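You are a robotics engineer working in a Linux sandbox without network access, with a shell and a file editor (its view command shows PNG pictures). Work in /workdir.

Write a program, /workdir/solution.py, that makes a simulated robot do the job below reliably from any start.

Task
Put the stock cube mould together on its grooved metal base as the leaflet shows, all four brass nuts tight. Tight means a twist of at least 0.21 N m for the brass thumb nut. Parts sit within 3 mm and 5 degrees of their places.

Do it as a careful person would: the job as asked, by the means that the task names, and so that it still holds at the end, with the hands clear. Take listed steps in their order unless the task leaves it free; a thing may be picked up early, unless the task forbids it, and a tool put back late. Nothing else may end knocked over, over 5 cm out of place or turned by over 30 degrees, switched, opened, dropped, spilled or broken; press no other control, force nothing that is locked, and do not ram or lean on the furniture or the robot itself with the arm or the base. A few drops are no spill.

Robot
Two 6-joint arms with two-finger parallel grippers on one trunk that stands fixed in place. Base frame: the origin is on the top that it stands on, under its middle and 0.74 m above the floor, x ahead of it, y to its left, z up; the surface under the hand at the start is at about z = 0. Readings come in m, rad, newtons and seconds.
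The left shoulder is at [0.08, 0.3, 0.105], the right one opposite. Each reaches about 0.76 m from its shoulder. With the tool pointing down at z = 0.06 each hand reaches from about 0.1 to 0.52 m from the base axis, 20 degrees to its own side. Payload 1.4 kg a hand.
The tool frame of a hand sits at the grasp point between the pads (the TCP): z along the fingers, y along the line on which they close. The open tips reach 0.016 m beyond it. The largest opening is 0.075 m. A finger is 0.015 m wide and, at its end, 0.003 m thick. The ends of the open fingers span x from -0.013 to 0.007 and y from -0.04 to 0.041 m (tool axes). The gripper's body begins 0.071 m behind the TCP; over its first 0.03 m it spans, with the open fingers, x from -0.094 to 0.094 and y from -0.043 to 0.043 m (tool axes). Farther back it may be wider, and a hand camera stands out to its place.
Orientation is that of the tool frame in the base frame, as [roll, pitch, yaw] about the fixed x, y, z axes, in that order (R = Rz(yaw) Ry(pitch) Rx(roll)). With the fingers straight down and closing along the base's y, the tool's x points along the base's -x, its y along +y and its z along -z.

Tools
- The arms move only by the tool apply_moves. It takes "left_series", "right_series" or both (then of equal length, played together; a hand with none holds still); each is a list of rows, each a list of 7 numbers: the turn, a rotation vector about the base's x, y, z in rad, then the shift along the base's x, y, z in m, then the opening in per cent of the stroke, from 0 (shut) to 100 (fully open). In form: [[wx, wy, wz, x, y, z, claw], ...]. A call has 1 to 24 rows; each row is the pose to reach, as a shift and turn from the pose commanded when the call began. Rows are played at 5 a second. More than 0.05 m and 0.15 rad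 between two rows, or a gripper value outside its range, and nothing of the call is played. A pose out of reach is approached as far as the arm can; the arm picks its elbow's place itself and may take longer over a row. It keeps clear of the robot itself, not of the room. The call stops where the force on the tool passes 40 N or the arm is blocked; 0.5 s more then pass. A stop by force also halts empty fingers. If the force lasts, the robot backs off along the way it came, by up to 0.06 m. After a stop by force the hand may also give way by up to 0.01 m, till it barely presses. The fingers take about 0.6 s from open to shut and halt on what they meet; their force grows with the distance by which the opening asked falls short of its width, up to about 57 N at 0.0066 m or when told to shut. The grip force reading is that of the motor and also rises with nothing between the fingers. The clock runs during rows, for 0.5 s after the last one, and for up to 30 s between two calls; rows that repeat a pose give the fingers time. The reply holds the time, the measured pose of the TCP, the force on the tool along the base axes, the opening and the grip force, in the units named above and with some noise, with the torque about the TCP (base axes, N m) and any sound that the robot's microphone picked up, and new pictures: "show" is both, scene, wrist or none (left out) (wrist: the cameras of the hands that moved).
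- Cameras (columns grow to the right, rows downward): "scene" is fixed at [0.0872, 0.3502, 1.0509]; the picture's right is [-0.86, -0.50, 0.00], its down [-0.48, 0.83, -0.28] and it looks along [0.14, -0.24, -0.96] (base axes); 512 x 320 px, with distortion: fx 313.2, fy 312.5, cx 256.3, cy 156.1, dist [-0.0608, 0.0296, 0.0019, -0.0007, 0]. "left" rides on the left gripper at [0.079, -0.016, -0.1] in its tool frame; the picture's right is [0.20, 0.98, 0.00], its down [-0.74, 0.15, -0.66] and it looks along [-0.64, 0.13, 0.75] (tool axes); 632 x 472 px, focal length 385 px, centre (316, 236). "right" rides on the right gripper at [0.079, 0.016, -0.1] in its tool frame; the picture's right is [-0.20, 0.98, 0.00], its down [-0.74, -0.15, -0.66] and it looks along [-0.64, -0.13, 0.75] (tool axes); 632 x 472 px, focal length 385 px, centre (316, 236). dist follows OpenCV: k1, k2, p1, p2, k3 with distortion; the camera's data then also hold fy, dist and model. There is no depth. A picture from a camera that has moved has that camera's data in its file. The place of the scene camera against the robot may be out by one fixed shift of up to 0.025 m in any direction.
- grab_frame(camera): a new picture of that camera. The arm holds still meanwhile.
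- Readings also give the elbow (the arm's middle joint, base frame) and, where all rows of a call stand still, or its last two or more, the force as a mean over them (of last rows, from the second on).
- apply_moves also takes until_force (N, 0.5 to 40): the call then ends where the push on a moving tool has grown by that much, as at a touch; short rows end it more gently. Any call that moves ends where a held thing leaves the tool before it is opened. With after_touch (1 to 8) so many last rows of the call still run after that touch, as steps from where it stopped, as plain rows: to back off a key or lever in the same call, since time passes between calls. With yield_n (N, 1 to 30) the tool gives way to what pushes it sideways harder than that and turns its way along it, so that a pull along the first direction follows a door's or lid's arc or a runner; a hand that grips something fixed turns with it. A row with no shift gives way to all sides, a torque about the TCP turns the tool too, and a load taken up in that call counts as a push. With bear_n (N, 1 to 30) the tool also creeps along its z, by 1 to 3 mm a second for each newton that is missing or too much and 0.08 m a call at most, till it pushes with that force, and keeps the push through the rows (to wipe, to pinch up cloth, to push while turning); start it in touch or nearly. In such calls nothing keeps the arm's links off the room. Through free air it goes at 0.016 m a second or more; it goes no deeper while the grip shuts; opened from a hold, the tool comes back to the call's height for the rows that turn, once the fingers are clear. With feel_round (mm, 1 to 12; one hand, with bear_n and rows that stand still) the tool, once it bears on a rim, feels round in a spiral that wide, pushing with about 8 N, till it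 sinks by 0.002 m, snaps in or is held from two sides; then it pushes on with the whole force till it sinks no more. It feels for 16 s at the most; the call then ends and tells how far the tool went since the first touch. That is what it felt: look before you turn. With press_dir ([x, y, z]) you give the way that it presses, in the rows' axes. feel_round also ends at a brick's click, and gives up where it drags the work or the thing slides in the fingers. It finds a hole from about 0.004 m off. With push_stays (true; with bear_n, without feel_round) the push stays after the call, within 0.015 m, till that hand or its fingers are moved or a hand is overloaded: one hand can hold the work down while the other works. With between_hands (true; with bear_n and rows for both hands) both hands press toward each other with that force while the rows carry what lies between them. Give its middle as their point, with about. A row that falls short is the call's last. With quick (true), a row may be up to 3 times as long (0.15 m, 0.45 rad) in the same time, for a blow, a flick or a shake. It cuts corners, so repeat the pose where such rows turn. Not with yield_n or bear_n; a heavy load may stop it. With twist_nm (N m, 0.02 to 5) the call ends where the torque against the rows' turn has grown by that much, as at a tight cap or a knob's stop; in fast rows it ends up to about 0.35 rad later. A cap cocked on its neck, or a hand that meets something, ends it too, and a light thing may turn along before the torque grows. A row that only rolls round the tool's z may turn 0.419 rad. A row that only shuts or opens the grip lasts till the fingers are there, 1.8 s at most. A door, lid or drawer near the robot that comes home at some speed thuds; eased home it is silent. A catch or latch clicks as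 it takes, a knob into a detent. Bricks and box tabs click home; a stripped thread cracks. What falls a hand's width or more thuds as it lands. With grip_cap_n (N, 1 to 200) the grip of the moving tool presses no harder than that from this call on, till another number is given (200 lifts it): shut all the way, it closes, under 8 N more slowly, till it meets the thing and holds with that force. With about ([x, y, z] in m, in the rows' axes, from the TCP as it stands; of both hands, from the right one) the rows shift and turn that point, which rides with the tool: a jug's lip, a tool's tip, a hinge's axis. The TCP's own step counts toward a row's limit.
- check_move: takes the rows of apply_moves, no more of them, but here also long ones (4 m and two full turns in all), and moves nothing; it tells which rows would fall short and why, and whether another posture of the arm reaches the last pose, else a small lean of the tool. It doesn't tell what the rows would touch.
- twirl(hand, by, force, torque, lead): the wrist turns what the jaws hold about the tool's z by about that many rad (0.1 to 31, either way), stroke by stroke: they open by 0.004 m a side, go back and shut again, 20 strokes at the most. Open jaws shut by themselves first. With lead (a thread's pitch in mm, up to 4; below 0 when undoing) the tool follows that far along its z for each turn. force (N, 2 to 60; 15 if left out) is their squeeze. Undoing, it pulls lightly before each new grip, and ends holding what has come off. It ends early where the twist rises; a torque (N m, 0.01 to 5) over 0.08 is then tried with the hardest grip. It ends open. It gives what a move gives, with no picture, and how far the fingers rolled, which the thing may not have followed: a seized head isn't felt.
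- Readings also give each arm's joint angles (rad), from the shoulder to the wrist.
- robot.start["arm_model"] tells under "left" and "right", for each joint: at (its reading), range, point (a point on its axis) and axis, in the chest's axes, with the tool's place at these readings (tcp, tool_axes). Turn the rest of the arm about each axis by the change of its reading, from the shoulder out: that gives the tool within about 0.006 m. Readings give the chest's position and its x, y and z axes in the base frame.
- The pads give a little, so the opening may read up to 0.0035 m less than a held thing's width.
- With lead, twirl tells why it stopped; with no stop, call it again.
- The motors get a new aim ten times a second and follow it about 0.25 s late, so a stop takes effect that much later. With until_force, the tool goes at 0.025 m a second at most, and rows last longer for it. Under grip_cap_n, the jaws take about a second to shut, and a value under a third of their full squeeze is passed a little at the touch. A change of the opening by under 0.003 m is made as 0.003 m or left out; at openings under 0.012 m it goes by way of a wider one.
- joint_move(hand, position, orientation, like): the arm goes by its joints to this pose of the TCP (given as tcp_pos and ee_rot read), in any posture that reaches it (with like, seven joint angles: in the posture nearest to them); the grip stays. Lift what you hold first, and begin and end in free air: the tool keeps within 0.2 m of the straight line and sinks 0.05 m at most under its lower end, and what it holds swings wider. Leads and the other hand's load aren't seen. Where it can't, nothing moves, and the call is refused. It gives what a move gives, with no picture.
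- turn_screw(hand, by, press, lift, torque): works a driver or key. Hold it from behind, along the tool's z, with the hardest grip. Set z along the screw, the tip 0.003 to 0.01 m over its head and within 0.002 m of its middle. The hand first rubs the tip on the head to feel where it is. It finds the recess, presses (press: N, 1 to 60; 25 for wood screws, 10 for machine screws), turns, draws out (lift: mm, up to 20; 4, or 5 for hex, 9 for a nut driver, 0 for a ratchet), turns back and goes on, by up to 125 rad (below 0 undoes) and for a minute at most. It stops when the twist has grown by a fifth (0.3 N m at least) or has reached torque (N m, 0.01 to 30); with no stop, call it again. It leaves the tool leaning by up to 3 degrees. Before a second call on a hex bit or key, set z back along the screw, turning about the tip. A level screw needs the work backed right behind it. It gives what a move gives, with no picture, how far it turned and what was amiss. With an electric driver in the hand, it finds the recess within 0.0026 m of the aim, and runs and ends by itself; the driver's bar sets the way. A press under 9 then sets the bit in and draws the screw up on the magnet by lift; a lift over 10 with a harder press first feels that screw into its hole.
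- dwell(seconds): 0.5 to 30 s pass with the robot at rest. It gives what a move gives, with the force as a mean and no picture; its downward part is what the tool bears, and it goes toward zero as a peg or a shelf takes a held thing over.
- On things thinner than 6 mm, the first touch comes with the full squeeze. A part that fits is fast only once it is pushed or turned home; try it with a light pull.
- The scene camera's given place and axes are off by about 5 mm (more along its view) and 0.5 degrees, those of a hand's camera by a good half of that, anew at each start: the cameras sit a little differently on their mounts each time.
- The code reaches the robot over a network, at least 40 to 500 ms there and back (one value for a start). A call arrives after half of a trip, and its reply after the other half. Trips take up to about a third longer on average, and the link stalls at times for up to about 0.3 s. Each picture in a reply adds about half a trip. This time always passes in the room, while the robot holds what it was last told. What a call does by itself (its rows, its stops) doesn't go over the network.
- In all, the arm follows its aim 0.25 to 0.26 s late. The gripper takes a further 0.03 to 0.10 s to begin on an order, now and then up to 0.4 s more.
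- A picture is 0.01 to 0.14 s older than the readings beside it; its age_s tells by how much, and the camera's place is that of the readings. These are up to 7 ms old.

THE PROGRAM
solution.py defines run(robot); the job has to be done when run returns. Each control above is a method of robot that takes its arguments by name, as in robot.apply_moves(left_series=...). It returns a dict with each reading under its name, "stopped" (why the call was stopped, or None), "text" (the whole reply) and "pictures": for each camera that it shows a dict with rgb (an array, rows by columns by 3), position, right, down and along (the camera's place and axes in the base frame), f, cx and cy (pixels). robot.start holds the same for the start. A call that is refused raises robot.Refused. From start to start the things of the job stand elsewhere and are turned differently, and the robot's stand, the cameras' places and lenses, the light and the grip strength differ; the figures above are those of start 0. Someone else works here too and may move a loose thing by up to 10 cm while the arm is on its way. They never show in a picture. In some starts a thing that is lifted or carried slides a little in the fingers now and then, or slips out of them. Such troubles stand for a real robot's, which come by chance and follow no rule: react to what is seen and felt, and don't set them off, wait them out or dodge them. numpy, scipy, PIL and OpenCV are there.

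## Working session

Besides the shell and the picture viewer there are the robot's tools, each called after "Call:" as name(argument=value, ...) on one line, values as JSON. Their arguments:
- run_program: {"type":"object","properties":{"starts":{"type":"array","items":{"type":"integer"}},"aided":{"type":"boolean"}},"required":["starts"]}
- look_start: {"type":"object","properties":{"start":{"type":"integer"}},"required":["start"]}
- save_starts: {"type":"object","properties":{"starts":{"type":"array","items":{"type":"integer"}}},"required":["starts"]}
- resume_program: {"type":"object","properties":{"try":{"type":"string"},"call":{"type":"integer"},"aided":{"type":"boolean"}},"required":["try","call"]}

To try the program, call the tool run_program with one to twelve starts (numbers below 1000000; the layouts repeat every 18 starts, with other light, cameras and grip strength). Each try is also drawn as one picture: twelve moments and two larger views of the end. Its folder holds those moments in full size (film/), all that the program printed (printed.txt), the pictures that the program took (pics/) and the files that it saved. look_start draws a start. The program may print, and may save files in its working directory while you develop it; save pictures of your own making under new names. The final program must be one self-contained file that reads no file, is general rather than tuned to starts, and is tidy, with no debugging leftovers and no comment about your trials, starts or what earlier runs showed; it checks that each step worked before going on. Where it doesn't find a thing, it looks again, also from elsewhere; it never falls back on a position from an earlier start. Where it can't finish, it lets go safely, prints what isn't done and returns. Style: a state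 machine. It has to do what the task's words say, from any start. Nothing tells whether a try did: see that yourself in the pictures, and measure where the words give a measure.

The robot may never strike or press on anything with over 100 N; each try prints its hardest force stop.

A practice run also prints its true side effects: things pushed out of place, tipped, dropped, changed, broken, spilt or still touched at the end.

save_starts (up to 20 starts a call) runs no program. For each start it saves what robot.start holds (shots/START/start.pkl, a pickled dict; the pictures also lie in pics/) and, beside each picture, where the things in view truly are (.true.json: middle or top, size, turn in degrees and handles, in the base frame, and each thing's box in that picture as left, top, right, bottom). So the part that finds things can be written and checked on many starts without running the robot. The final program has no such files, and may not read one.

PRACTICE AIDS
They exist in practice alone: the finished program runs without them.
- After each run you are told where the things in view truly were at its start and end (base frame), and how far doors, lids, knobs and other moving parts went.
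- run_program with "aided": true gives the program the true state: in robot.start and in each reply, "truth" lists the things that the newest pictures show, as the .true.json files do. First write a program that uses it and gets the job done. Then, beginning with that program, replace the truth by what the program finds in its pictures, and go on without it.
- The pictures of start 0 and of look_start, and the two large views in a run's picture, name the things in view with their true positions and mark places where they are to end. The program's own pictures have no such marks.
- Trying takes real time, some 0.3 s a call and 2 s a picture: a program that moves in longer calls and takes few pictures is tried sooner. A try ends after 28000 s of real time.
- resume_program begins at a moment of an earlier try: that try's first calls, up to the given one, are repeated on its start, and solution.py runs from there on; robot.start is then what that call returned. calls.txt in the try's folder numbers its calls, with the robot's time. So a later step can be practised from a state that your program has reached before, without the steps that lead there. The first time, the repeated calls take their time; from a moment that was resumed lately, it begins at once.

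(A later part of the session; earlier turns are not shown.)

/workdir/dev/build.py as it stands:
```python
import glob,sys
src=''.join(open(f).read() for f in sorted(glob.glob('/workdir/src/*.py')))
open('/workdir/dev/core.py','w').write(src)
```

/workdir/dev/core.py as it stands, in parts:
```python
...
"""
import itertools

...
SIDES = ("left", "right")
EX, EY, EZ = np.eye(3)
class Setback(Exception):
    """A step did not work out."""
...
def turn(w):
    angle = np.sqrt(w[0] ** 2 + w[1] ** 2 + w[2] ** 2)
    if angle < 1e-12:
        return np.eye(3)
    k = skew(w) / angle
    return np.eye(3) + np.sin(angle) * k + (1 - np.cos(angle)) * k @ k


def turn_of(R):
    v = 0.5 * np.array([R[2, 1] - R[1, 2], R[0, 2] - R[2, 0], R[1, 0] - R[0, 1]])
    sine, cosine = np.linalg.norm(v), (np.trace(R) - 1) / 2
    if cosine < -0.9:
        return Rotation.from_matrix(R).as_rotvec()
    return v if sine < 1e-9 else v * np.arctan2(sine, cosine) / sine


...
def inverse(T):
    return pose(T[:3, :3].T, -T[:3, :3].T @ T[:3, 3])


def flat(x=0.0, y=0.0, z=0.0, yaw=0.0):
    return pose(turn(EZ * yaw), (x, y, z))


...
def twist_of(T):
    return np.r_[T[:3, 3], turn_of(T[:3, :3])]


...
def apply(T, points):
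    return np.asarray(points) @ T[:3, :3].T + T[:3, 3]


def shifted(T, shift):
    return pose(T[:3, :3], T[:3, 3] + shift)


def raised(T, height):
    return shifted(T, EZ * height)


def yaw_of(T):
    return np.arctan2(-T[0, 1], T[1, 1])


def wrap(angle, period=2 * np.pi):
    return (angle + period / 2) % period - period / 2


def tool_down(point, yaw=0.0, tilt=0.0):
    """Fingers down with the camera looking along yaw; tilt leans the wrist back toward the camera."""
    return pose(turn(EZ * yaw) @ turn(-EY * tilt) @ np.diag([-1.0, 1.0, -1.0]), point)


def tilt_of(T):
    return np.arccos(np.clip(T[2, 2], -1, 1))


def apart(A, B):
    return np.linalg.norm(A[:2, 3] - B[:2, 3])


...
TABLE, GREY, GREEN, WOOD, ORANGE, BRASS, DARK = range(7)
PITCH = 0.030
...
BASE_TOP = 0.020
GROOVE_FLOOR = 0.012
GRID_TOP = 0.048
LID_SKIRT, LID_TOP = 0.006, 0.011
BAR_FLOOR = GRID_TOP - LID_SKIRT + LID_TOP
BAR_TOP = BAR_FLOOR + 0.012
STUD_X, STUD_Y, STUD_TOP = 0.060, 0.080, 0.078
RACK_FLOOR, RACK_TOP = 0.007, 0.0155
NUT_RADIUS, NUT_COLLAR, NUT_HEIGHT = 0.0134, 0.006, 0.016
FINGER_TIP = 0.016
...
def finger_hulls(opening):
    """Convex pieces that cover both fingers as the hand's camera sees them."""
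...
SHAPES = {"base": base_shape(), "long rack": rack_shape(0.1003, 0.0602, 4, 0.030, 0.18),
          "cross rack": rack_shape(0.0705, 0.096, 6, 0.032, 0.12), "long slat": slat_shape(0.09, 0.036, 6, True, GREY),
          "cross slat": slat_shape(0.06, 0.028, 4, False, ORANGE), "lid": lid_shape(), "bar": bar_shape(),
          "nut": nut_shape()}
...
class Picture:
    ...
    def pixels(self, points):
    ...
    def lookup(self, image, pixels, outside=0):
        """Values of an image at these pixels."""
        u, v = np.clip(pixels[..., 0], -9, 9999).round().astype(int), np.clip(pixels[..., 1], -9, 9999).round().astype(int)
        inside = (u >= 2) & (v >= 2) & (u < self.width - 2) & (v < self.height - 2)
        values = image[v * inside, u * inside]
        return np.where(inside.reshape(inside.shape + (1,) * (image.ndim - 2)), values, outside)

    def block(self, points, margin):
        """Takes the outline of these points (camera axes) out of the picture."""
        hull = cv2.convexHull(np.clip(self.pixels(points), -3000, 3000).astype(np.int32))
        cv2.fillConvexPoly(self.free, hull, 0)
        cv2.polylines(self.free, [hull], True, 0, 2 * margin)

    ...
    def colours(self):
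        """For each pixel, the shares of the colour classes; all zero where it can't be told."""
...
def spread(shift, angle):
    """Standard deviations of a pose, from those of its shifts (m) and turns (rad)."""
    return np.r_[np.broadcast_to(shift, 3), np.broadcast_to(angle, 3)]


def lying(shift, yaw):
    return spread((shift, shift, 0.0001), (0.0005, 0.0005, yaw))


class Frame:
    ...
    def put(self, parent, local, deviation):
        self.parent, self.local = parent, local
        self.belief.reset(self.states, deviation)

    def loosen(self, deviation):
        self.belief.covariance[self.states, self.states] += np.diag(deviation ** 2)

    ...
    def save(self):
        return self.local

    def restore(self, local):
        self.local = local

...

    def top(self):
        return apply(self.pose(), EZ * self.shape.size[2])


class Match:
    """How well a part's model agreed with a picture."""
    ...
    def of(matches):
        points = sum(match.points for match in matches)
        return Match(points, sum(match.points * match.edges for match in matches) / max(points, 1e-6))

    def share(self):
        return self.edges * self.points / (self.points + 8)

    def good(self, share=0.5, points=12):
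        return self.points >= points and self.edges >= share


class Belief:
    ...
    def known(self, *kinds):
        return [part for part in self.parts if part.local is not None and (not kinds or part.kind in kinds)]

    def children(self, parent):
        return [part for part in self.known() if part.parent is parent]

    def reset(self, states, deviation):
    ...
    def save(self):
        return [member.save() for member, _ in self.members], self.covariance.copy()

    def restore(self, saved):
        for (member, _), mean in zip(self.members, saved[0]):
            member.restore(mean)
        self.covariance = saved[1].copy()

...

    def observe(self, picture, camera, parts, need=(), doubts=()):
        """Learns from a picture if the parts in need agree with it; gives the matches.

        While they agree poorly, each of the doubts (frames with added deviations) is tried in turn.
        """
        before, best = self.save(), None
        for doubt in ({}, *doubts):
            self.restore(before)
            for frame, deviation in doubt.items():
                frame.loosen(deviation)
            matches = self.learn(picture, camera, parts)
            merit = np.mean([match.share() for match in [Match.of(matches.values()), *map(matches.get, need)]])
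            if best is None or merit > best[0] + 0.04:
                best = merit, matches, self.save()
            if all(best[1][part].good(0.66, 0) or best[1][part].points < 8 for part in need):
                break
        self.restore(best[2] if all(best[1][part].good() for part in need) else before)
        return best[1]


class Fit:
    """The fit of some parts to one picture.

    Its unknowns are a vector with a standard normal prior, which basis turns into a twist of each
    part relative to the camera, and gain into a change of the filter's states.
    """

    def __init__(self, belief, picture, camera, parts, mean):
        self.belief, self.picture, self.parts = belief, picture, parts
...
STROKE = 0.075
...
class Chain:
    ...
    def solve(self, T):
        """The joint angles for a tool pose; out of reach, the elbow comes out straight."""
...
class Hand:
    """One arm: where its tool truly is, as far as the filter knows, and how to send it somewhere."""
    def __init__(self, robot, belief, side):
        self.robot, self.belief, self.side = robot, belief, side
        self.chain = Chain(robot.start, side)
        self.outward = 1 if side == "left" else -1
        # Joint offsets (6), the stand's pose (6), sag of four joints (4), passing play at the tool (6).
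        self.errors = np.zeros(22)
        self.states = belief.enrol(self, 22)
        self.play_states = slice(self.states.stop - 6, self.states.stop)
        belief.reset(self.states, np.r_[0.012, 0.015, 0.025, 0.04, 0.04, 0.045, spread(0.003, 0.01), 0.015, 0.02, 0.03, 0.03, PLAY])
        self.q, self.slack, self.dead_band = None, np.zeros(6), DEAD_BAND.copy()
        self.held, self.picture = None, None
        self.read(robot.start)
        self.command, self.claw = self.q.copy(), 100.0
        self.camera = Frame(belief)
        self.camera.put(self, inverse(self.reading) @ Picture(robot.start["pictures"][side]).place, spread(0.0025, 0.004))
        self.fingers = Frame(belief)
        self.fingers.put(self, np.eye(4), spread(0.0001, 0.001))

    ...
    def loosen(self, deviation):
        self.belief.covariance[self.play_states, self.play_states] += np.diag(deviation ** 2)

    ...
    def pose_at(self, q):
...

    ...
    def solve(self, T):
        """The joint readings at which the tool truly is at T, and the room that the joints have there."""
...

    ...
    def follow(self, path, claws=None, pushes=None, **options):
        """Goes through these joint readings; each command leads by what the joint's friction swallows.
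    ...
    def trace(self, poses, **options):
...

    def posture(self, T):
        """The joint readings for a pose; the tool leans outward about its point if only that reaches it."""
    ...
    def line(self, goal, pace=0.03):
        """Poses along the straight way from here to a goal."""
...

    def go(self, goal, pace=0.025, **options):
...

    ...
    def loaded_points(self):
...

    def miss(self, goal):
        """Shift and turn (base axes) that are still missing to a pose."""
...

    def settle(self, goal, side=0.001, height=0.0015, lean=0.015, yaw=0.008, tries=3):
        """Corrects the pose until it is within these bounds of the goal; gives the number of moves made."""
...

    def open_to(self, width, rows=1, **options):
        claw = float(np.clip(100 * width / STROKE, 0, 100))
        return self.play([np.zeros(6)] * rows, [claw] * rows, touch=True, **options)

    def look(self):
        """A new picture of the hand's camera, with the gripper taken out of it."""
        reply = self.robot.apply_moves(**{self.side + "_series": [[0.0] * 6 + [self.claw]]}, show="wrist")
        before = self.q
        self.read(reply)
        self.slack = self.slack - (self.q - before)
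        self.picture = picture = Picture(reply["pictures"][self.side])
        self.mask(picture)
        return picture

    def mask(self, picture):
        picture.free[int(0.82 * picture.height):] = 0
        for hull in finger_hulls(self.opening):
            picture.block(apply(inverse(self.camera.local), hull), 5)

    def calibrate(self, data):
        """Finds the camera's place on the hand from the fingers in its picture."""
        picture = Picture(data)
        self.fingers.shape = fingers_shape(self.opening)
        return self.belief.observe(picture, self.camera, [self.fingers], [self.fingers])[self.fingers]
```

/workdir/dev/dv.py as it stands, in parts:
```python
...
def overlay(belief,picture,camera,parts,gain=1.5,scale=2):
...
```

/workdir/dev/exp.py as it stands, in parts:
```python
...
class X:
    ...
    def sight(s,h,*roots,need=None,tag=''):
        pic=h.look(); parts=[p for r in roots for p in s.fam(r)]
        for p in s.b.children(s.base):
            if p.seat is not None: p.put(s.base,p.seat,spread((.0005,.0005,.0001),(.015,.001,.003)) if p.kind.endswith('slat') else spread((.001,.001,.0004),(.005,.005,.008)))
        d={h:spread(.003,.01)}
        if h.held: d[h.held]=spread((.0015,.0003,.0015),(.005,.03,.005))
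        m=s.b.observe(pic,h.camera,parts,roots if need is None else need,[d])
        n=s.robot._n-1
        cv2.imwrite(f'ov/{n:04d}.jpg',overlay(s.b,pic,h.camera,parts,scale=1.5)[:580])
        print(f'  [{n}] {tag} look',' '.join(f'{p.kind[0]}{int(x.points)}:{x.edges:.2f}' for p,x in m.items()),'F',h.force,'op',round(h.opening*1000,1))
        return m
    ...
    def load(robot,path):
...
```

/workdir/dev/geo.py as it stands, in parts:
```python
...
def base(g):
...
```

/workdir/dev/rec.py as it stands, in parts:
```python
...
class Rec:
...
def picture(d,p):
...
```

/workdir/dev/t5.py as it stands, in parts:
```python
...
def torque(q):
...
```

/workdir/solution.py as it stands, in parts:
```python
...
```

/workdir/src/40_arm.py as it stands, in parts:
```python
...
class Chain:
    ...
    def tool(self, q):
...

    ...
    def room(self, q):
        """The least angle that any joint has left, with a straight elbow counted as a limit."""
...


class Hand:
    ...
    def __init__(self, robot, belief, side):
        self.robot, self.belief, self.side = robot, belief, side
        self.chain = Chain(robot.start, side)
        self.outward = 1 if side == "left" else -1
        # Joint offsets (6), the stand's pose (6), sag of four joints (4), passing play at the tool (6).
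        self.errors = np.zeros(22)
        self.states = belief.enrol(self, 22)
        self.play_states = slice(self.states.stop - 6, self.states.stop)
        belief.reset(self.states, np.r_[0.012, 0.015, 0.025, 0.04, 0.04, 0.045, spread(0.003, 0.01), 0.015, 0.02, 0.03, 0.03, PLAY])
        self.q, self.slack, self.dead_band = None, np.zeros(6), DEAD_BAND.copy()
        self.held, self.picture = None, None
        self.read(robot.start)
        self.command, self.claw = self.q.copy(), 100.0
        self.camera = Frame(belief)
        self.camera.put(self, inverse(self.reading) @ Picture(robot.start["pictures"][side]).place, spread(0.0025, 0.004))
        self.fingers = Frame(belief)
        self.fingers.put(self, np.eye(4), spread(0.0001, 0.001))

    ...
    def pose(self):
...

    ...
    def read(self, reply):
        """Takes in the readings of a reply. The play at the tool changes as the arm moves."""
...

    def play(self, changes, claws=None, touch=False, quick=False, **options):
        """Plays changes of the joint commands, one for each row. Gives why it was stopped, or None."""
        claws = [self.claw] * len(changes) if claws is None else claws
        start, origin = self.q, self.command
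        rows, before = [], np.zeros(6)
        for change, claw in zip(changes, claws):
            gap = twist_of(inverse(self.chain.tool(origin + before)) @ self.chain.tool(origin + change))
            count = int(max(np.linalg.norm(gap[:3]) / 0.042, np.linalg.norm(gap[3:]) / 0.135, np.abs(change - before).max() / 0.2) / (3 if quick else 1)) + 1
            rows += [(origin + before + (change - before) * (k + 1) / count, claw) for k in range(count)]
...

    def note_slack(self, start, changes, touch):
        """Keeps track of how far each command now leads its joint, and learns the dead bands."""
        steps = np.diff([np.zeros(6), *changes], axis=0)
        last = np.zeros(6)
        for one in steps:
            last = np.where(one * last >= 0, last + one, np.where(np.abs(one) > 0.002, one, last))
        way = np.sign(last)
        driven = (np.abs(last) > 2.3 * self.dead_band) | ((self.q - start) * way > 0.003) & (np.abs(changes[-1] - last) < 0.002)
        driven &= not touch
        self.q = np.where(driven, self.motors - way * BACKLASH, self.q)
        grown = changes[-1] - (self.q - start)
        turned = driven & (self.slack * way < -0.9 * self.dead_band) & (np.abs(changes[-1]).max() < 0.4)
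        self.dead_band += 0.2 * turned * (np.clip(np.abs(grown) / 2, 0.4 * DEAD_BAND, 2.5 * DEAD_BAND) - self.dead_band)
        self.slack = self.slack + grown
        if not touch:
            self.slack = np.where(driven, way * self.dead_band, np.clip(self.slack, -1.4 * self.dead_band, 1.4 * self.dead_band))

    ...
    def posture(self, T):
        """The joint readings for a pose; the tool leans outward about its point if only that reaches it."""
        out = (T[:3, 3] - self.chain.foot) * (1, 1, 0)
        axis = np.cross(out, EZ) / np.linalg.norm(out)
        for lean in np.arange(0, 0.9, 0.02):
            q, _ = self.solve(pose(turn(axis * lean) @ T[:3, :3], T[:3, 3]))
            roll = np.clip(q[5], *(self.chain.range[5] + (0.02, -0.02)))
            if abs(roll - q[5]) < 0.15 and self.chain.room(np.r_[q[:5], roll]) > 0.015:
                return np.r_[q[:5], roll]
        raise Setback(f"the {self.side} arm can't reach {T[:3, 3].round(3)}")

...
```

View /workdir/dev/a.png

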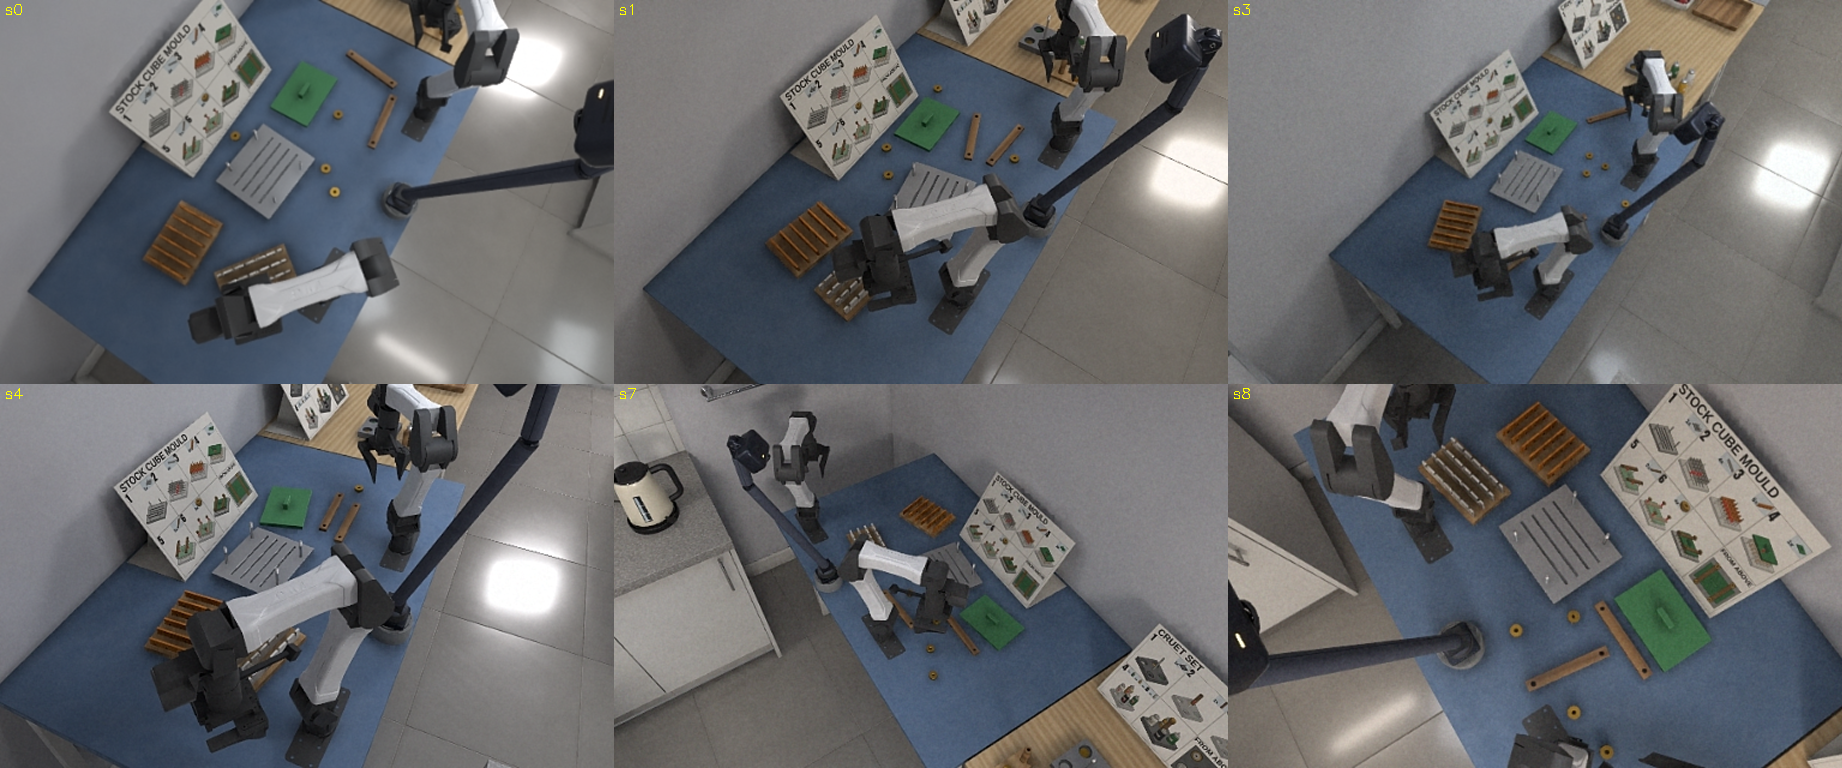

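```bash
cd /workdir; python3 - <<'E'
s=open('src/40_arm.py').read()
a=s.index("    def play(self"); b=s.index("    def note_slack")
s=s[:a]+'''    def play(self, changes, claws=None, touch=False, speed=1.0, **options):
        """Plays changes of the joint commands, in as many rows as they need. Gives why it was stopped, or None."""
        start, command = self.q, self.q + self.slack
        limits = self.chain.range + (0.012, -0.012)
        changes = [np.clip(command + change, *limits.T) - command for change in changes]
        rows = [(command, self.chain.tool(command), self.claw)]
        for change, claw in zip(changes, claws or [self.claw] * len(changes)):
            before = rows[-1]
            for count in itertools.count(1):
                postures = np.linspace(before[0], command + change, count + 1)[1:]
                poses = [before[1], *map(self.chain.tool, postures)]
                gaps = np.array([twist_of(inverse(A) @ B) for A, B in zip(poses, poses[1:])])
                if max(np.linalg.norm(gaps[:, :3], axis=1).max() / 0.047, np.linalg.norm(gaps[:, 3:], axis=1).max() / 0.14,
                       np.abs(postures[0] - before[0]).max() / 0.2) < speed:
                    break
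            rows += [(q, T, claw) for q, T in zip(postures, poses[1:])]
        if np.abs(rows[-1][0] - rows[-2][0]).max() > 0.06:
            rows.append(rows[-1])
        if speed > 1:
            options["quick"] = True
        stopped = None
        while len(rows) > 1 and not stopped:
            first = rows[0][1]
            series = [[*turn_of(T[:3, :3] @ first[:3, :3].T).tolist(), *(T[:3, 3] - first[:3, 3]).tolist(), float(claw)]
                      for _, T, claw in rows[1:25]]
            self.read(self.robot.apply_moves(**{self.side + "_series": series}, **options))
            rows, stopped = rows[len(series):], self.reply["stopped"]
            self.claw = rows[0][2]
        self.picture = None
        if stopped:
            self.slack = np.zeros(6)
            if "twist_nm" not in options:
                raise Setback(f"the {self.side} arm was stopped: {stopped}")
        else:
            self.note_slack(start, changes, touch)
        return stopped

'''+s[b:]
s=s.replace("        self.command, self.claw = self.q.copy(), 100.0\n","        self.claw = 100.0\n")
s=s.replace("""(self.chain.range[5] + (0.02, -0.02)))
            if abs(roll - q[5]) < 0.15 and self.chain.room(np.r_[q[:5], roll]) > 0.015:""","""(self.chain.range[5] + (0.035, -0.035)))
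            if abs(roll - q[5]) < 0.15 and self.chain.room(np.r_[q[:5], roll]) > 0.03:""")
open('src/40_arm.py','w').write(s)
E
cat > src/50_table.py <<'E'


# ----------------------------------------------------------------------------------------------
# The table seen from above: where parts seem to lie, and where there is room
# ----------------------------------------------------------------------------------------------

CELL = 0.004
CORNER = np.array([-0.12, -0.76])
CELLS = np.stack(np.meshgrid(np.arange(205), np.arange(380), indexing="ij"), -1) * CELL + CORNER
# For each thing that lies on the table: how many there are, and how much of it each colour may cover.
LOOKS = {"base": (1, {GREY: 1.0, DARK: 0.15}), "lid": (1, {GREEN: 1.0}),
         "cross rack": (1, {ORANGE: 0.8, WOOD: 0.55, BRASS: 0.3}), "long rack": (1, {WOOD: 0.7, GREY: 0.5, DARK: 0.25}),
         "bar": (2, {WOOD: 1.0, ORANGE: 0.5}), "nut": (4, {BRASS: 1.0, ORANGE: 0.3, WOOD: 0.3})}


def overhead(picture, eye, height):
    """The picture's colour shares on a level plane; zero where it doesn't see that plane well."""
    points = np.dstack([CELLS, np.full(CELLS.shape[:2], height)])
    local = apply(inverse(eye), points)
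    steep = (local[..., 2] > 0.05) & (np.linalg.norm(CELLS - eye[:2, 3], axis=2) < 2.1 * eye[2, 3])
    return (picture.lookup(picture.colours(), picture.pixels(local)) * steep[..., None]).astype(np.float32)


def stencils(kind, yaw):
    """Weights for the cells that a part covers and for those round it."""
    length, width, height = SHAPES[kind].size
    count = int((np.hypot(length, width) / 2 + 0.025) / CELL)
    offsets = np.stack(np.meshgrid(*[np.arange(-count, count + 1) * CELL] * 2, indexing="ij"), -1) @ turn(EZ * yaw)[:2, :2]
    if kind == "nut":
        outside = np.linalg.norm(offsets, axis=2) - NUT_RADIUS
    else:
        outside = (np.abs(offsets) - (length / 2, width / 2)).max(2)
    inner, outer = np.clip(-outside / CELL, 0, 1), np.clip(2 - np.abs(outside - 0.008 - height / 3) / CELL, 0, 1)
    return (inner / inner.sum()).astype(np.float32), (outer / outer.sum()).astype(np.float32)


def sightings(picture, eye, kind):
    """Where things of a kind seem to lie: their merit, their pose and how much of them is in view; best first."""
    caps = LOOKS[kind][1]
    shares = overhead(picture, eye, 0.7 * SHAPES[kind].size[2])
    own = shares[..., list(caps)]
    if own.sum() < 8:
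        return []
    seen = shares.sum(2)
    rows, columns = (slice(max(0, k.min() - 12), k.max() + 12) for k in np.nonzero(seen))
    inside = np.dstack([seen, own])[rows, columns]
    outside = np.dstack([seen, seen - shares[..., TABLE] + 2 * own.sum(2)])[rows, columns]
    yaws = np.linspace(0, np.pi, {"nut": 1, "bar": 36}.get(kind, 24), endpoint=False)
    merits, views = [], []
    for yaw in yaws:
        inner, outer = (cv2.filter2D(layers, -1, stencil, borderType=cv2.BORDER_CONSTANT)
                        for layers, stencil in zip((inside, outside), stencils(kind, yaw)))
        cover = np.minimum(inner[..., 1:] / (0.85 * inner[..., :1] + 0.15), list(caps.values())).sum(2)
        merits.append(cover - (outer[..., 1] / 3 + 0.15 * (1 - outer[..., 0])) / (0.85 * outer[..., 0] + 0.15))
        views.append(np.minimum(inner[..., 0], outer[..., 0] + 0.1))
    merit, best = np.max(merits, 0), np.argmax(merits, 0)
    cells, found = CELLS[rows, columns], []
    while merit.max() > 0.25 and len(found) < LOOKS[kind][0] + 2:
        at = np.unravel_index(merit.argmax(), merit.shape)
        place = flat(*cells[at], 0, yaws[best[at]])
        found.append((float(merit[at]), place, float(views[best[at]][at])))
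        local = np.abs((cells - cells[at]) @ place[:2, :2])
        merit[(local < np.array(SHAPES[kind].size[:2]) / 2 + 0.012).all(2)] = 0
    return found
E
python3 dev/build.py
cat > dev/f1.py <<'E'
import sys,time; from dv import *; import rec
np.set_printoptions(precision=3,suppress=True,linewidth=200)
names={'mould base':'base','mould lid':'lid','clamp bar':'bar','brass thumb nut':'nut'}
def truths(L):
    th=[]
    for n,name,kw,r,dt in L:
        for t in r.get('truth') or []:
            if not any(t['name']==u['name'] and t['centre']==u['centre'] for u in th): th.append(t)
    out={}
    for t in th:
        if t['name'] in names: out.setdefault(names[t['name']],[]).append(flat(*t['centre'][:2],0,np.radians(t['yaw'])))
    for n in ('long','cross'):
        ts=[t for t in th if t['name']==n+' slat']; out[n+' rack']=[flat(*np.mean([t['centre'][:2] for t in ts],0),0,np.radians(ts[0]['yaw']))]
    return out
class R: pass
if __name__=='__main__':
  for d in sys.argv[1:]:
    L=rec.load(d); T=truths(L); print(d,{k:len(v) for k,v in T.items()}); best={}; false={}
    t0=time.time()
    for n,name,kw,r,dt in L:
        for c,p in (r.get('pictures') or {}).items():
            pic=Picture(rec.picture(d,p))
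            if c!='scene':
                rd=pose(Rotation.from_euler('xyz',r[c+'_ee_rot']).as_matrix(),r[c+'_tcp_pos']); loc=inverse(rd)@pic.place
                pic.free[int(0.82*pic.height):]=0
                for hull in finger_hulls(r[c+'_opening']): pic.block(apply(inverse(loc),hull),5)
            for k in LOOKS:
                for m,P,v in sightings(pic,pic.place,k):
                    e=[apart(P,Q) for Q in T[k]]; i=int(np.argmin(e)); dy=abs(wrap(yaw_of(P)-yaw_of(T[k][i]),np.pi))*(k!='nut')
                    if e[i]<0.05 and dy<0.3: best.setdefault((k,i),[]).append((round(m,2),n,c[0],round(v,1),int(e[i]*1000)))
                    else: false.setdefault(k,[]).append((round(m,2),n,c[0],round(v,1),int(e[i]*1000)))
    for k in LOOKS:
        for i in range(len(T[k])): print('  ',k,' '.join('%.2f/%d%s/%.1f/%d'%b for b in sorted(best.get((k,i),[]))[::-1][:4]))
        print('      false',' '.join('%.2f/%d%s/%.1f/%d'%b for b in sorted(false.get(k,[]))[::-1][:3]))
    print(time.time()-t0)
E
cd dev; OMP_NUM_THREADS=1 python3 f1.py ../runs/013_start0 ../runs/013_start3 ../runs/013_start7
```

```text
../runs/013_start0 {'base': 1, 'lid': 1, 'bar': 2, 'nut': 2, 'long rack': 1, 'cross rack': 1}
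   base 0.97/29s/1.0/6 0.70/8l/0.8/30 0.69/0s/1.0/10
      false 0.65/20r/0.6/74 0.64/6l/0.5/27 0.54/10l/0.3/42
   lid 0.95/29s/1.0/13 0.94/0s/1.0/13 0.86/22r/0.7/37 0.76/20r/0.5/26
      false 0.57/18r/0.4/64 0.33/22r/0.5/99 0.31/0r/0.7/74
   cross rack 0.74/0l/0.8/15 0.67/29s/1.0/5 0.58/0s/1.0/1 0.28/12l/0.4/39
      false 0.74/12l/0.6/52 0.68/10l/0.6/8 0.52/8l/0.4/34
   long rack 0.81/12l/0.8/13 0.80/14l/0.7/26 0.78/10l/0.8/8 0.64/0s/1.0/7
      false 0.52/29s/1.0/202 0.52/0s/1.0/716 0.49/0s/1.0/198
   bar 0.92/29s/1.0/15 0.92/22r/0.9/19 0.91/0s/1.0/12 0.90/24r/1.0/16
   bar 0.92/29s/1.0/10 0.92/0s/1.0/10 0.91/18r/0.9/26 0.86/20r/0.7/22
      false 0.60/29s/1.0/647 0.60/26r/0.9/260 0.58/29s/1.0/702
   nut 0.79/29s/1.0/10 0.78/0s/1.0/10 0.74/8l/1.0/21 0.62/4l/0.7/12
   nut 1.00/24r/1.0/25 0.98/22r/1.0/26 0.91/18r/0.9/25 0.91/4l/0.9/20
      false 0.99/8l/1.0/238 0.99/4l/1.0/236 0.98/18r/1.0/211
21.35346508026123
../runs/013_start3 {'base': 1, 'lid': 1, 'bar': 2, 'nut': 3, 'long rack': 1, 'cross rack': 1}
   base 0.97/29s/1.0/22 0.71/0s/1.0/25 0.62/20r/0.5/23 0.58/6l/0.5/9
      false 0.54/14l/0.4/726 0.53/29s/1.0/248 0.52/29s/0.7/274
   lid 0.91/0r/0.9/6 0.84/29s/1.0/22 0.81/0s/1.0/22 0.77/22r/0.7/21
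      false 0.70/24r/0.7/24 0.47/26r/0.4/38 0.34/20r/0.4/83
   cross rack 0.80/29s/1.0/15 0.72/0l/0.8/12 0.63/0s/1.0/9 0.36/12l/0.2/7
      false 0.66/8l/0.5/48 0.59/10l/0.9/17 0.50/6l/0.5/38
   long rack 0.75/8l/1.0/15 0.70/10l/1.0/11 0.64/12l/0.7/16 0.63/6l/0.7/21
      false 0.58/29s/1.0/179 0.58/4l/0.5/66 0.56/14l/0.5/73
   bar 0.95/18r/1.0/22 0.93/4l/1.0/25 0.87/0s/1.0/15 0.82/6l/0.7/25
   bar 0.85/26r/0.8/9 0.85/24r/0.7/10 0.84/28r/0.7/7 0.80/29s/1.0/21
      false 0.61/8l/1.0/219 0.59/0l/1.0/307 0.55/18r/0.4/148
   nut 1.00/18r/1.0/11 0.53/29s/1.0/21 0.51/0s/1.0/21
   nut 1.00/20r/1.0/11 0.99/24r/1.0/7 0.97/18r/1.0/13 0.96/22r/0.9/7
   nut 0.99/18r/1.0/13 0.96/20r/1.0/9 0.93/22r/1.0/5 0.86/24r/0.7/7
      false 1.00/22r/1.0/77 0.99/18r/1.0/69 0.98/24r/1.0/77
20.76194739341736
../runs/013_start7 {'base': 1, 'lid': 1, 'bar': 2, 'nut': 4, 'long rack': 1, 'cross rack': 1}
   base 0.74/22r/0.6/5 0.73/20r/0.6/22 0.62/24r/0.5/14 0.59/0r/0.4/14
      false 0.51/18r/0.4/14 0.45/29s/1.0/33 0.45/4l/0.3/439
   lid 0.90/0s/1.0/4 0.88/29s/1.0/4 0.82/26r/0.9/8 0.77/0r/0.5/12
      false 
   cross rack 0.82/8l/0.8/45 0.81/29s/1.0/7 0.33/4l/0.3/27 0.32/20r/0.2/27
      false 0.58/0s/1.0/53 0.48/0l/0.3/61 0.47/0s/1.0/289
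   long rack 0.83/8l/0.7/25 0.79/6l/0.8/29 0.75/0s/1.0/17 0.71/18r/1.0/11
      false 0.47/18r/0.4/227 0.47/0s/1.0/292 0.45/29s/1.0/301
   bar 0.88/22r/0.7/17 0.81/20r/0.6/16 0.72/18r/0.5/18 0.69/29s/1.0/2
   bar 0.95/0s/1.0/5 0.94/24r/0.9/15 0.88/26r/0.9/13 0.83/28r/0.8/13
      false 0.76/4l/0.5/57 0.73/4l/1.0/337 0.63/6l/0.7/337
   nut 1.00/24r/1.0/10 1.00/22r/1.0/7 1.00/20r/1.0/12 0.98/18r/1.0/20
   nut 0.99/28r/1.0/5 0.99/26r/1.0/8 0.97/24r/1.0/13 0.70/0s/1.0/4
   nut 1.00/26r/1.0/16 0.86/28r/0.6/7 0.79/0s/1.0/3 0.69/29s/1.0/3
   nut 0.92/24r/1.0/8 0.91/22r/1.0/17 0.88/26r/1.0/3 0.86/28r/1.0/13
      false 0.86/4l/0.7/63
19.78283381462097
```

```bash
cd /workdir; ls runs/007_start0; cat runs/007_start0/solution.py 2>/dev/null; grep -v look runs/007_start0/printed.txt | sed -n '8,40p' | cut -c1-150
```

```text
calls.txt
film
film.png
im
log.pkl
ov
pics
printed.txt
solution.py
state_cross.pkl
state_long.pkl
import sys; sys.path.insert(0,'/workdir/dev')
from exp import *
def run(robot):
    x=X(robot); h=x.H['left']; base=x.base
    for k,slat in enumerate(x.T['long slat']):
        print('SLAT',k)
        seat=flat(0,(k-1.5)*PITCH,GROOVE_FLOOR)
        if abs(wrap(yaw_of(slat.pose())-yaw_of(base.pose())))>np.pi/2: seat=seat@flat(yaw=np.pi)
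        G=x.choose(h,slat.pose(),base.pose()@seat,(0,0,0.036))
        x.pick(h,slat,G,0.018)
        s=np.sign(G[0,0])   # camera end of the slat is low
        goal=lambda dz,dx=0,pitch=0,yaw=0:base.pose()@seat@flat(s*dx,0,dz,yaw)@pose(turn(EY*s*pitch),(0,0,0))@inverse(slat.local)
        x.travel(h,goal(0.05)); x.sight(h,base,slat)
        x.go(h,goal(0.016,-0.003,0.045)); x.aim(h,lambda:goal(0.016,-0.003,0.045),[base,slat],'hover',side=0.001,rounds=2)
        h.trace([goal(0.012,-0.003,0.045),goal(0.0085,-0.003,0.045)]+[goal(0.0085,-0.003,0.045,y) for y in (0.012,0.025,0,-0.012,-0.025,-0.012,0)],touch=True)
        x.sight(h,base,slat); x.rel(slat,seat,'end in')
        h.trace([goal(0.006,-0.002,0.03),goal(0.005,0,0.02),goal(0.004,0.003,0.01),goal(0.002,0.005,0),goal(0,0.005,0),goal(-0.002,0.002,0),goal(-0.002,0,0)],touch=True)
        x.sight(h,base,slat); x.rel(slat,seat,'home')
        x.release(h,slat,seat,0.018)
    x.save('long')
    for k,slat in enumerate(x.T['cross slat']):
        print('CROSS',k)
        seat=flat((k-2.5)*PITCH,0,BASE_TOP,np.pi/2)
        if abs(wrap(yaw_of(slat.pose())-yaw_of(base.pose()@seat)))>np.pi/2: seat=seat@flat(yaw=np.pi)
        G=x.choose(h,slat.pose(),base.pose()@seat,(0,0,0.034))
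        x.pick(h,slat,G,0.016,0.02)
        goal=lambda dz,dx=0,dy=0,yaw=0:base.pose()@seat@flat(dx,dy,dz,yaw)@inverse(slat.local)
        x.travel(h,goal(0.065)); x.sight(h,base,slat)
        x.go(h,goal(0.033)); x.aim(h,lambda:goal(0.033),[base,slat],'hover',side=0.0008,rounds=2)
        for z in (0.019,0.008,0.0):
            h.follow(h.line(goal(z),0.004),touch=True); x.sight(h,base,slat); x.rel(slat,seat,f'{z}')
        x.release(h,slat,seat,0.014)
    print(mm(h.dead_band))
    x.save('cross')
  [5] go None [-0.2  0.7 -0.1  7.8  0.3 -2. ] F [ 0.2 -0.5  1.1]
     miss [-0.3  0.6 -0.6  9.8  1.6 -2.4] -> [-0.3  0.6 -0.6  9.8  1.6 -2.4] True 0 calls
  shut 0.004 57.5 [0.2 0.8 2.2]
  [8] go None [ 0.3  0.5  1.6 -1.8  0.7 -6.5] F [ 0.7 -0.2 -1.8]
  held [-0.  -0.   0.1  3.6 -8.9  0.9] [ 0.6  0.3  0.7  6.6 11.2  6.4]
  [10] travel None [ 1.   2.5 -1.   8.9 -4.1  3.5] room 0.08
  [12] go None [-1.  -1.2 -0.1 -2.2  6.6  2.4] F [ 1.  -0.1  1.3]
     miss [-0.6 -2.1  0.9 -5.7  5.8  3.8] -> [ 0.   0.3  0.5  2.9  4.9 -1.9] False 3 calls
     miss [ 0.   0.4  0.7  1.9  4.6 -1.2] -> [ 0.   0.4  0.7  1.9  4.6 -1.2] True 0 calls
     rel end in [-1.5  0.9  8.8  1.5 41.4 -7.2]
     rel home [-1.1  0.3  6.5  9.1 16.8 -1.1]
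  [24] go None [ 0.5 -0.1  0.  -2.3 -6.5  2.3] F [-1.3  1.2 -2. ]
     rel  [-0.5 -0.1  1.   5.1 -8.5  6.2]
     TRUTH long slat [0.326, 0.119, 0.034] -95.0 3 [0.012, 0.056]
SLAT 1
grip (np.float64(0.0), 3.141592653589793)
  [26] travel None [-0.5  0.2 -1.  -2.   4.8  1.5] room 0.29
  [28] go None [ 0.2  0.4 -0.1 -0.2  1.3  0.9] F [ 0.5 -0.4  0.8]
     miss [ 0.1  0.1 -0.1 -0.8  0.1  1.9] -> [ 0.1  0.1 -0.1 -0.8  0.1  1.9] True 0 calls
  [30] go None [ 0.5  0.8  1.  -0.7  0.5 -4.5] F [-0.5  0.5  2. ]
     miss [ 0.3  0.4  0.9 -1.2  0.4 -4.1] -> [ 0.3  0.4  0.9 -1.2  0.4 -4.1] True 0 calls
  shut 0.0043 57.1 [-0.2  0.   1.5]
  [33] go None [ 0.9  0.6 -0.1  3.6 -4.6 -1.8] F [-0.7 -0.5 -2.7]
  held [-0.8 -0.2 -1.9  5.2 -7.5  5. ] [ 0.6  0.3  0.8  6.5 11.1  6.5]
  [35] travel None [-0.7  1.  -1.6  5.8 -0.2  4.8] room 0.09
  [37] go None [-1.  -1.   0.6 -1.   5.6 -2.5] F [ 2.3 -0.3  0.7]
     miss [-0.4 -1.4  1.5 -4.5  2.8 -3.8] -> [ 0.3 -0.2  1.3 -5.2  4.1 -1.3] True 1 calls
     miss [ 0.1 -0.   1.7 -6.   3.1 -1.2] -> [ 0.  -0.   1.5 -5.9  4.1 -1.3] False 3 calls
     rel end in [-2.   0.7  9.3  2.5 39.7 -2.8]
     rel home [-1.1  0.6  7.4 14.8 10.1 -0.5]
  [50] go None [ 0.4 -0.5  0.2 -2.3 -6.3 -0. ] F [-0.6 -0.1 -2.7]
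     rel  [ -0.6   0.    1.2   3.5 -10.8   6.3]
     TRUTH long slat [0.356, 0.117, 0.034] -95.0 3 [0.012, 0.056]
```

```bash
cd /workdir; python3 - <<'E'
s=open('src/30_belief.py').read()
a=s.index("    def observe(self"); b=s.index("class Fit:")
s=s[:a]+'''    def observe(self, picture, camera, parts, need, doubts=()):
        """Learns from a picture if each group of parts in need agrees with it; gives their matches, or None.

        While they agree poorly, each of the doubts (frames with added deviations) is tried in turn.
        """
        before, best = self.save(), None
        for doubt in ({}, *doubts):
            self.restore(before)
            for frame, deviation in doubt.items():
                frame.loosen(deviation)
            matches = self.learn(picture, camera, parts)
            groups = [Match.of([matches[part] for part in group]) for group in need]
            merit = np.mean([match.share() for match in [Match.of(matches.values()), *groups]])
            if best is None or merit > best[0] + 0.04:
                best = merit, groups, self.save()
            if all(match.good(0.64, 0) or match.points < 8 for match in best[1]):
                break
        agreed = all(match.good() for match in best[1])
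        self.restore(best[2] if agreed else before)
        return best[1] if agreed else None


'''+s[b:]
s=s.replace("if part.local is not None and (not kinds or part.kind in kinds)]","if part.root().local is not None and (not kinds or part.kind in kinds)]")
s=s.replace('''    def children(self, parent):
        return [part for part in self.known() if part.parent is parent]
''','''    def family(self, part):
        return [other for other in self.parts if other.root() is part.root()]
''')
s=s.replace('''    def top(self):
        return apply(self.pose(), EZ * self.shape.size[2])
''','''    def root(self):
        """The rack or base that a part is in, or else the part itself."""
        return self.parent if isinstance(self.parent, Frame) else self
''')
open('src/30_belief.py','w').write(s)
s=open('src/40_arm.py').read()
s=s.replace("return self.belief.observe(picture, self.camera, [self.fingers], [self.fingers])[self.fingers]","self.belief.observe(picture, self.camera, [self.fingers], [[self.fingers]])")
s=s.replace('''        self.picture = picture = Picture(reply["pictures"][self.side])
        self.mask(picture)
        return picture

    def mask(self, picture):
        picture.free[int(0.82 * picture.height):] = 0
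        for hull in finger_hulls(self.opening):
            picture.block(apply(inverse(self.camera.local), hull), 5)
''','''        picture = Picture(reply["pictures"][self.side])
        picture.free[int(0.82 * picture.height):] = 0
        for hull in finger_hulls(self.opening):
            picture.block(apply(inverse(self.camera.local), hull), 5)
        return picture
''')
s=s.replace("        self.held, self.picture = None, None\n","        self.held = None\n").replace("        self.picture = None\n        if stopped","        if stopped")
s=s.replace('''    def open_to(self''','''    def stance(self, heading, radius=0.14, spin=0.0):
        """A pose high over the table, at a heading counted from straight ahead toward the arm's own side."""
        heading *= self.outward
        return tool_down(self.chain.foot + (radius * np.cos(heading), radius * np.sin(heading), 0.15), heading + spin)

    def heading_to(self, T):
        return np.arctan2(T[1, 3] - self.chain.foot[1], T[0, 3] - self.chain.foot[0])

    def open_to(self''')
open('src/40_arm.py','w').write(s)
s=open('src/50_table.py').read()
s=s.replace("< 2.1 * eye[2, 3])","< 2.4 * eye[2, 3])")
s+='''

def cells_of(points):
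    return tuple(np.clip(((points[:, :2] - CORNER) / CELL).round().astype(int), 0, np.array(CELLS.shape[:2]) - 1).T)


def disc(radius):
    return cv2.getStructuringElement(cv2.MORPH_ELLIPSE, (2 * int(radius / CELL) + 1,) * 2)


class Room:
    """What is in the way: the parts, the robot's own posts, and whatever didn't look like bare table."""

    def __init__(self, belief, hands):
        self.belief = belief
        self.feet = [hand.chain.foot[:2] for hand in hands]
        self.bare = np.zeros(CELLS.shape[:2], np.uint8)
        self.heights = np.zeros(CELLS.shape[:2])

    def chart(self, views):
        """Maps the table from pictures and their eyes. Unknown things, such as the leaflet, count as steep hills."""
        covered = np.zeros_like(self.bare)
        for part in self.belief.known():
            local = np.abs((CELLS - part.pose()[:2, 3]) @ part.pose()[:2, :2])
            covered |= (local < np.array(part.shape.size[:2]) / 2).all(2)
        for picture, eye in views:
            self.bare |= cv2.morphologyEx(np.uint8(overhead(picture, eye, 0.0)[..., TABLE] > 0.5), cv2.MORPH_OPEN, disc(0.008))
        self.bare = cv2.morphologyEx(self.bare | covered, cv2.MORPH_CLOSE, disc(0.008))
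        level = self.bare | cv2.dilate(covered, disc(0.02))
        for foot in self.feet:
            level |= np.linalg.norm(CELLS - foot, axis=2) < 0.2
        self.heights = np.minimum(2 * CELL * cv2.distanceTransform(1 - level, cv2.DIST_L2, 3), 0.3)

    def clearance(self, points, ignore=()):
        """The least distance from some points to anything but the table and the parts to ignore."""
        heights = self.heights[cells_of(points)]
        gaps = [0.05, np.where(heights > 0.015, (points[:, 2] - heights) / 2, 1).min(),
                np.linalg.norm(points[:, :2], axis=1).min() - 0.07]
        gaps += [np.linalg.norm(points[:, :2] - foot, axis=1).min() - 0.055 for foot in self.feet]
        for part in self.belief.known():
            if part not in ignore:
                local = apply(inverse(part.pose()), points)
                solids = part.shape.solids
                near = ((local > solids[:, 0].min(0) - 0.025) & (local < solids[:, 1].max(0) + 0.025)).all(1)
                if near.any():
                    gaps.append(part.shape.gap(local[near]).min())
        return min(gaps)

    def vacant(self, part, T):
        """Whether a part could lie at T with some room round it."""
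        outline = apply(T, part.shape.outline())
        around = np.vstack([outline + shift for shift in 0.012 * np.array([EX, -EX, EY, -EY])])
        return self.bare[cells_of(around)].all() and self.clearance(outline, [part]) > 0.02
'''
open('src/50_table.py','w').write(s)
E
cat > src/60_plan.py <<'E'


# ----------------------------------------------------------------------------------------------
# Choosing the hand, the grip and the way
# ----------------------------------------------------------------------------------------------

# Height of the finger tips on the part, places along it, the grip's turn, the width there and the opening to come with.
Hold = collections.namedtuple("Hold", "height places spin width opening")
HOLDS = {"long slat": [Hold(0.020, (0, -0.03, 0.03), 0, 0.005, 0.018)],
         "cross slat": [Hold(0.019, (-0.002, -0.032, 0.028), 0, 0.005, 0.016)],
         "lid": [Hold(0.016, (0,), 0, 0.0155, 0.034), Hold(0.016, (0,), np.pi / 2, 0.047, 0.064)],
         "bar": [Hold(0.004, (0, -0.025, 0.025, -0.05), 0, 0.024, 0.040)],
         "nut": [Hold(0.005, (0,), 0, 0.027, 0.042)]}
# How far over its seat each part is lined up.
HOVER = {"long slat": 0.016, "cross slat": 0.033, "lid": 0.012, "bar": 0.030, "nut": 0.010}
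TILTS = np.arange(0, 0.65, 0.1)
BEARABLE = 4.0

# The grip is the tool's pose on the part, once the part's frame is turned by spin.
Plan = collections.namedtuple("Plan", "cost hand part hold grip spin target")
# A pose on the base or in a rack, or on the table if the parent is None. Seats are the places of the leaflet.
Target = collections.namedtuple("Target", "parent local seat")


def where(target):
    return target.local if target.parent is None else target.parent.pose() @ target.local


def grip_at(hold, place, tilt):
    return flat(yaw=hold.spin) @ tool_down((place, 0, hold.height), 0, tilt) @ flat(z=-FINGER_TIP)


def upright(T):
    return flat(*T[:3, 3], yaw_of(T))


class Planner:
    def __init__(self, belief, hands, room):
        self.belief, self.hands, self.room = belief, hands, room

    def strain(self, hand, T, rise, opening, part):
        """The cost of working at a tool pose and a little above it: it grows near joint limits and obstacles."""
        if np.linalg.norm(T[:2, 3] - hand.chain.foot[:2]) > 0.66:
            return np.inf
        room = hand.solve(T)[1]
        if room > 0.04:
            room = min(room, hand.solve(raised(T, rise))[1])
        if room <= 0.04:
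            return np.inf
        return 0.03 / room + np.exp(-self.room.clearance(apply(T, hand.points(opening)), [part]) / 0.004)

    def best_spin(self, hand, part, T, grip, rise, opening):
        """The cheapest of the turns that leave a part at T looking the same, with its cost."""
        spins = hand.heading_to(T) - yaw_of(T) + np.arange(-1.8, 1.9, 0.45) if part.kind == "nut" else (0.0, np.pi)
        return min((self.strain(hand, T @ flat(yaw=spin) @ grip, rise, opening, part), spin) for spin in spins)

    def options(self, part, T, rise):
        """For each hand and grip that can serve a part at T, the cost and the spin."""
        options = {}
        for hand, hold, tilt in itertools.product(self.hands, HOLDS[part.kind], TILTS):
            for place in hold.places:
                cost, spin = self.best_spin(hand, part, T, grip_at(hold, place, tilt), rise, hold.opening)
                if cost < BEARABLE:
                    options[hand, hold, place, tilt] = cost + 0.25 * tilt + 6 * abs(place) + 0.3 * hold.spin, spin
        return options

    def picks(self, part):
        return self.options(part, upright(part.pose()), 0.02)

    def places(self, part, target):
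        return self.options(part, where(target), HOVER[part.kind] if target.seat else 0.015)

    @staticmethod
    def join(part, picks, places, target):
        """The cheapest plan with the same hand and grip at both ends, or None."""
        plans = [Plan(cost + places[key][0], key[0], part, key[1], grip_at(*key[1:]), spin, target)
                 for key, (cost, spin) in picks.items() if key in places]
        return min(plans, key=lambda plan: plan.cost, default=None)

    def stopovers(self, part):
        """Places where a part can be set down to be gripped anew: empty slots for slats, bare table for the rest."""
        if part.kind.endswith("slat"):
            for rack in self.belief.known("long rack", part.kind.replace("slat", "rack")):
                taken = [other.local[1, 3] for other in self.belief.family(rack) if other is not rack]
                for y in rack.shape.slots:
                    if all(abs(y - other) > 0.01 for other in taken):
                        yield Target(rack, flat(0, y, RACK_FLOOR), False)
            return
        spots = sorted(itertools.product(np.arange(0.14, 0.45, 0.03), np.arange(-0.36, 0.37, 0.03)),
                       key=lambda spot: np.hypot(spot[0] - 0.24, spot[1]))
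        for x, y in spots:
            for yaw in (0,) if part.kind == "nut" else np.arange(6) * np.pi / 6:
                if self.room.vacant(part, flat(x, y, 0, yaw)):
                    yield Target(None, flat(x, y, 0, yaw), False)

    def plan(self, parts, seats):
        """The cheapest way to bring one of the parts to one of the seats, or to a stopover on the way."""
        picks = {part: self.picks(part) for part in parts}
        places = [(seat, self.places(parts[0], seat)) for seat in seats]
        plans = [self.join(part, picks[part], options, seat) for part in parts for seat, options in places]
        best = min(filter(None, plans), key=lambda plan: plan.cost, default=None)
        if best is None or best.cost > BEARABLE:
            part = min(parts, key=lambda part: min((cost for cost, _ in picks[part].values()), default=np.inf))
            for count, stop in enumerate(itertools.islice(self.stopovers(part), 60)):
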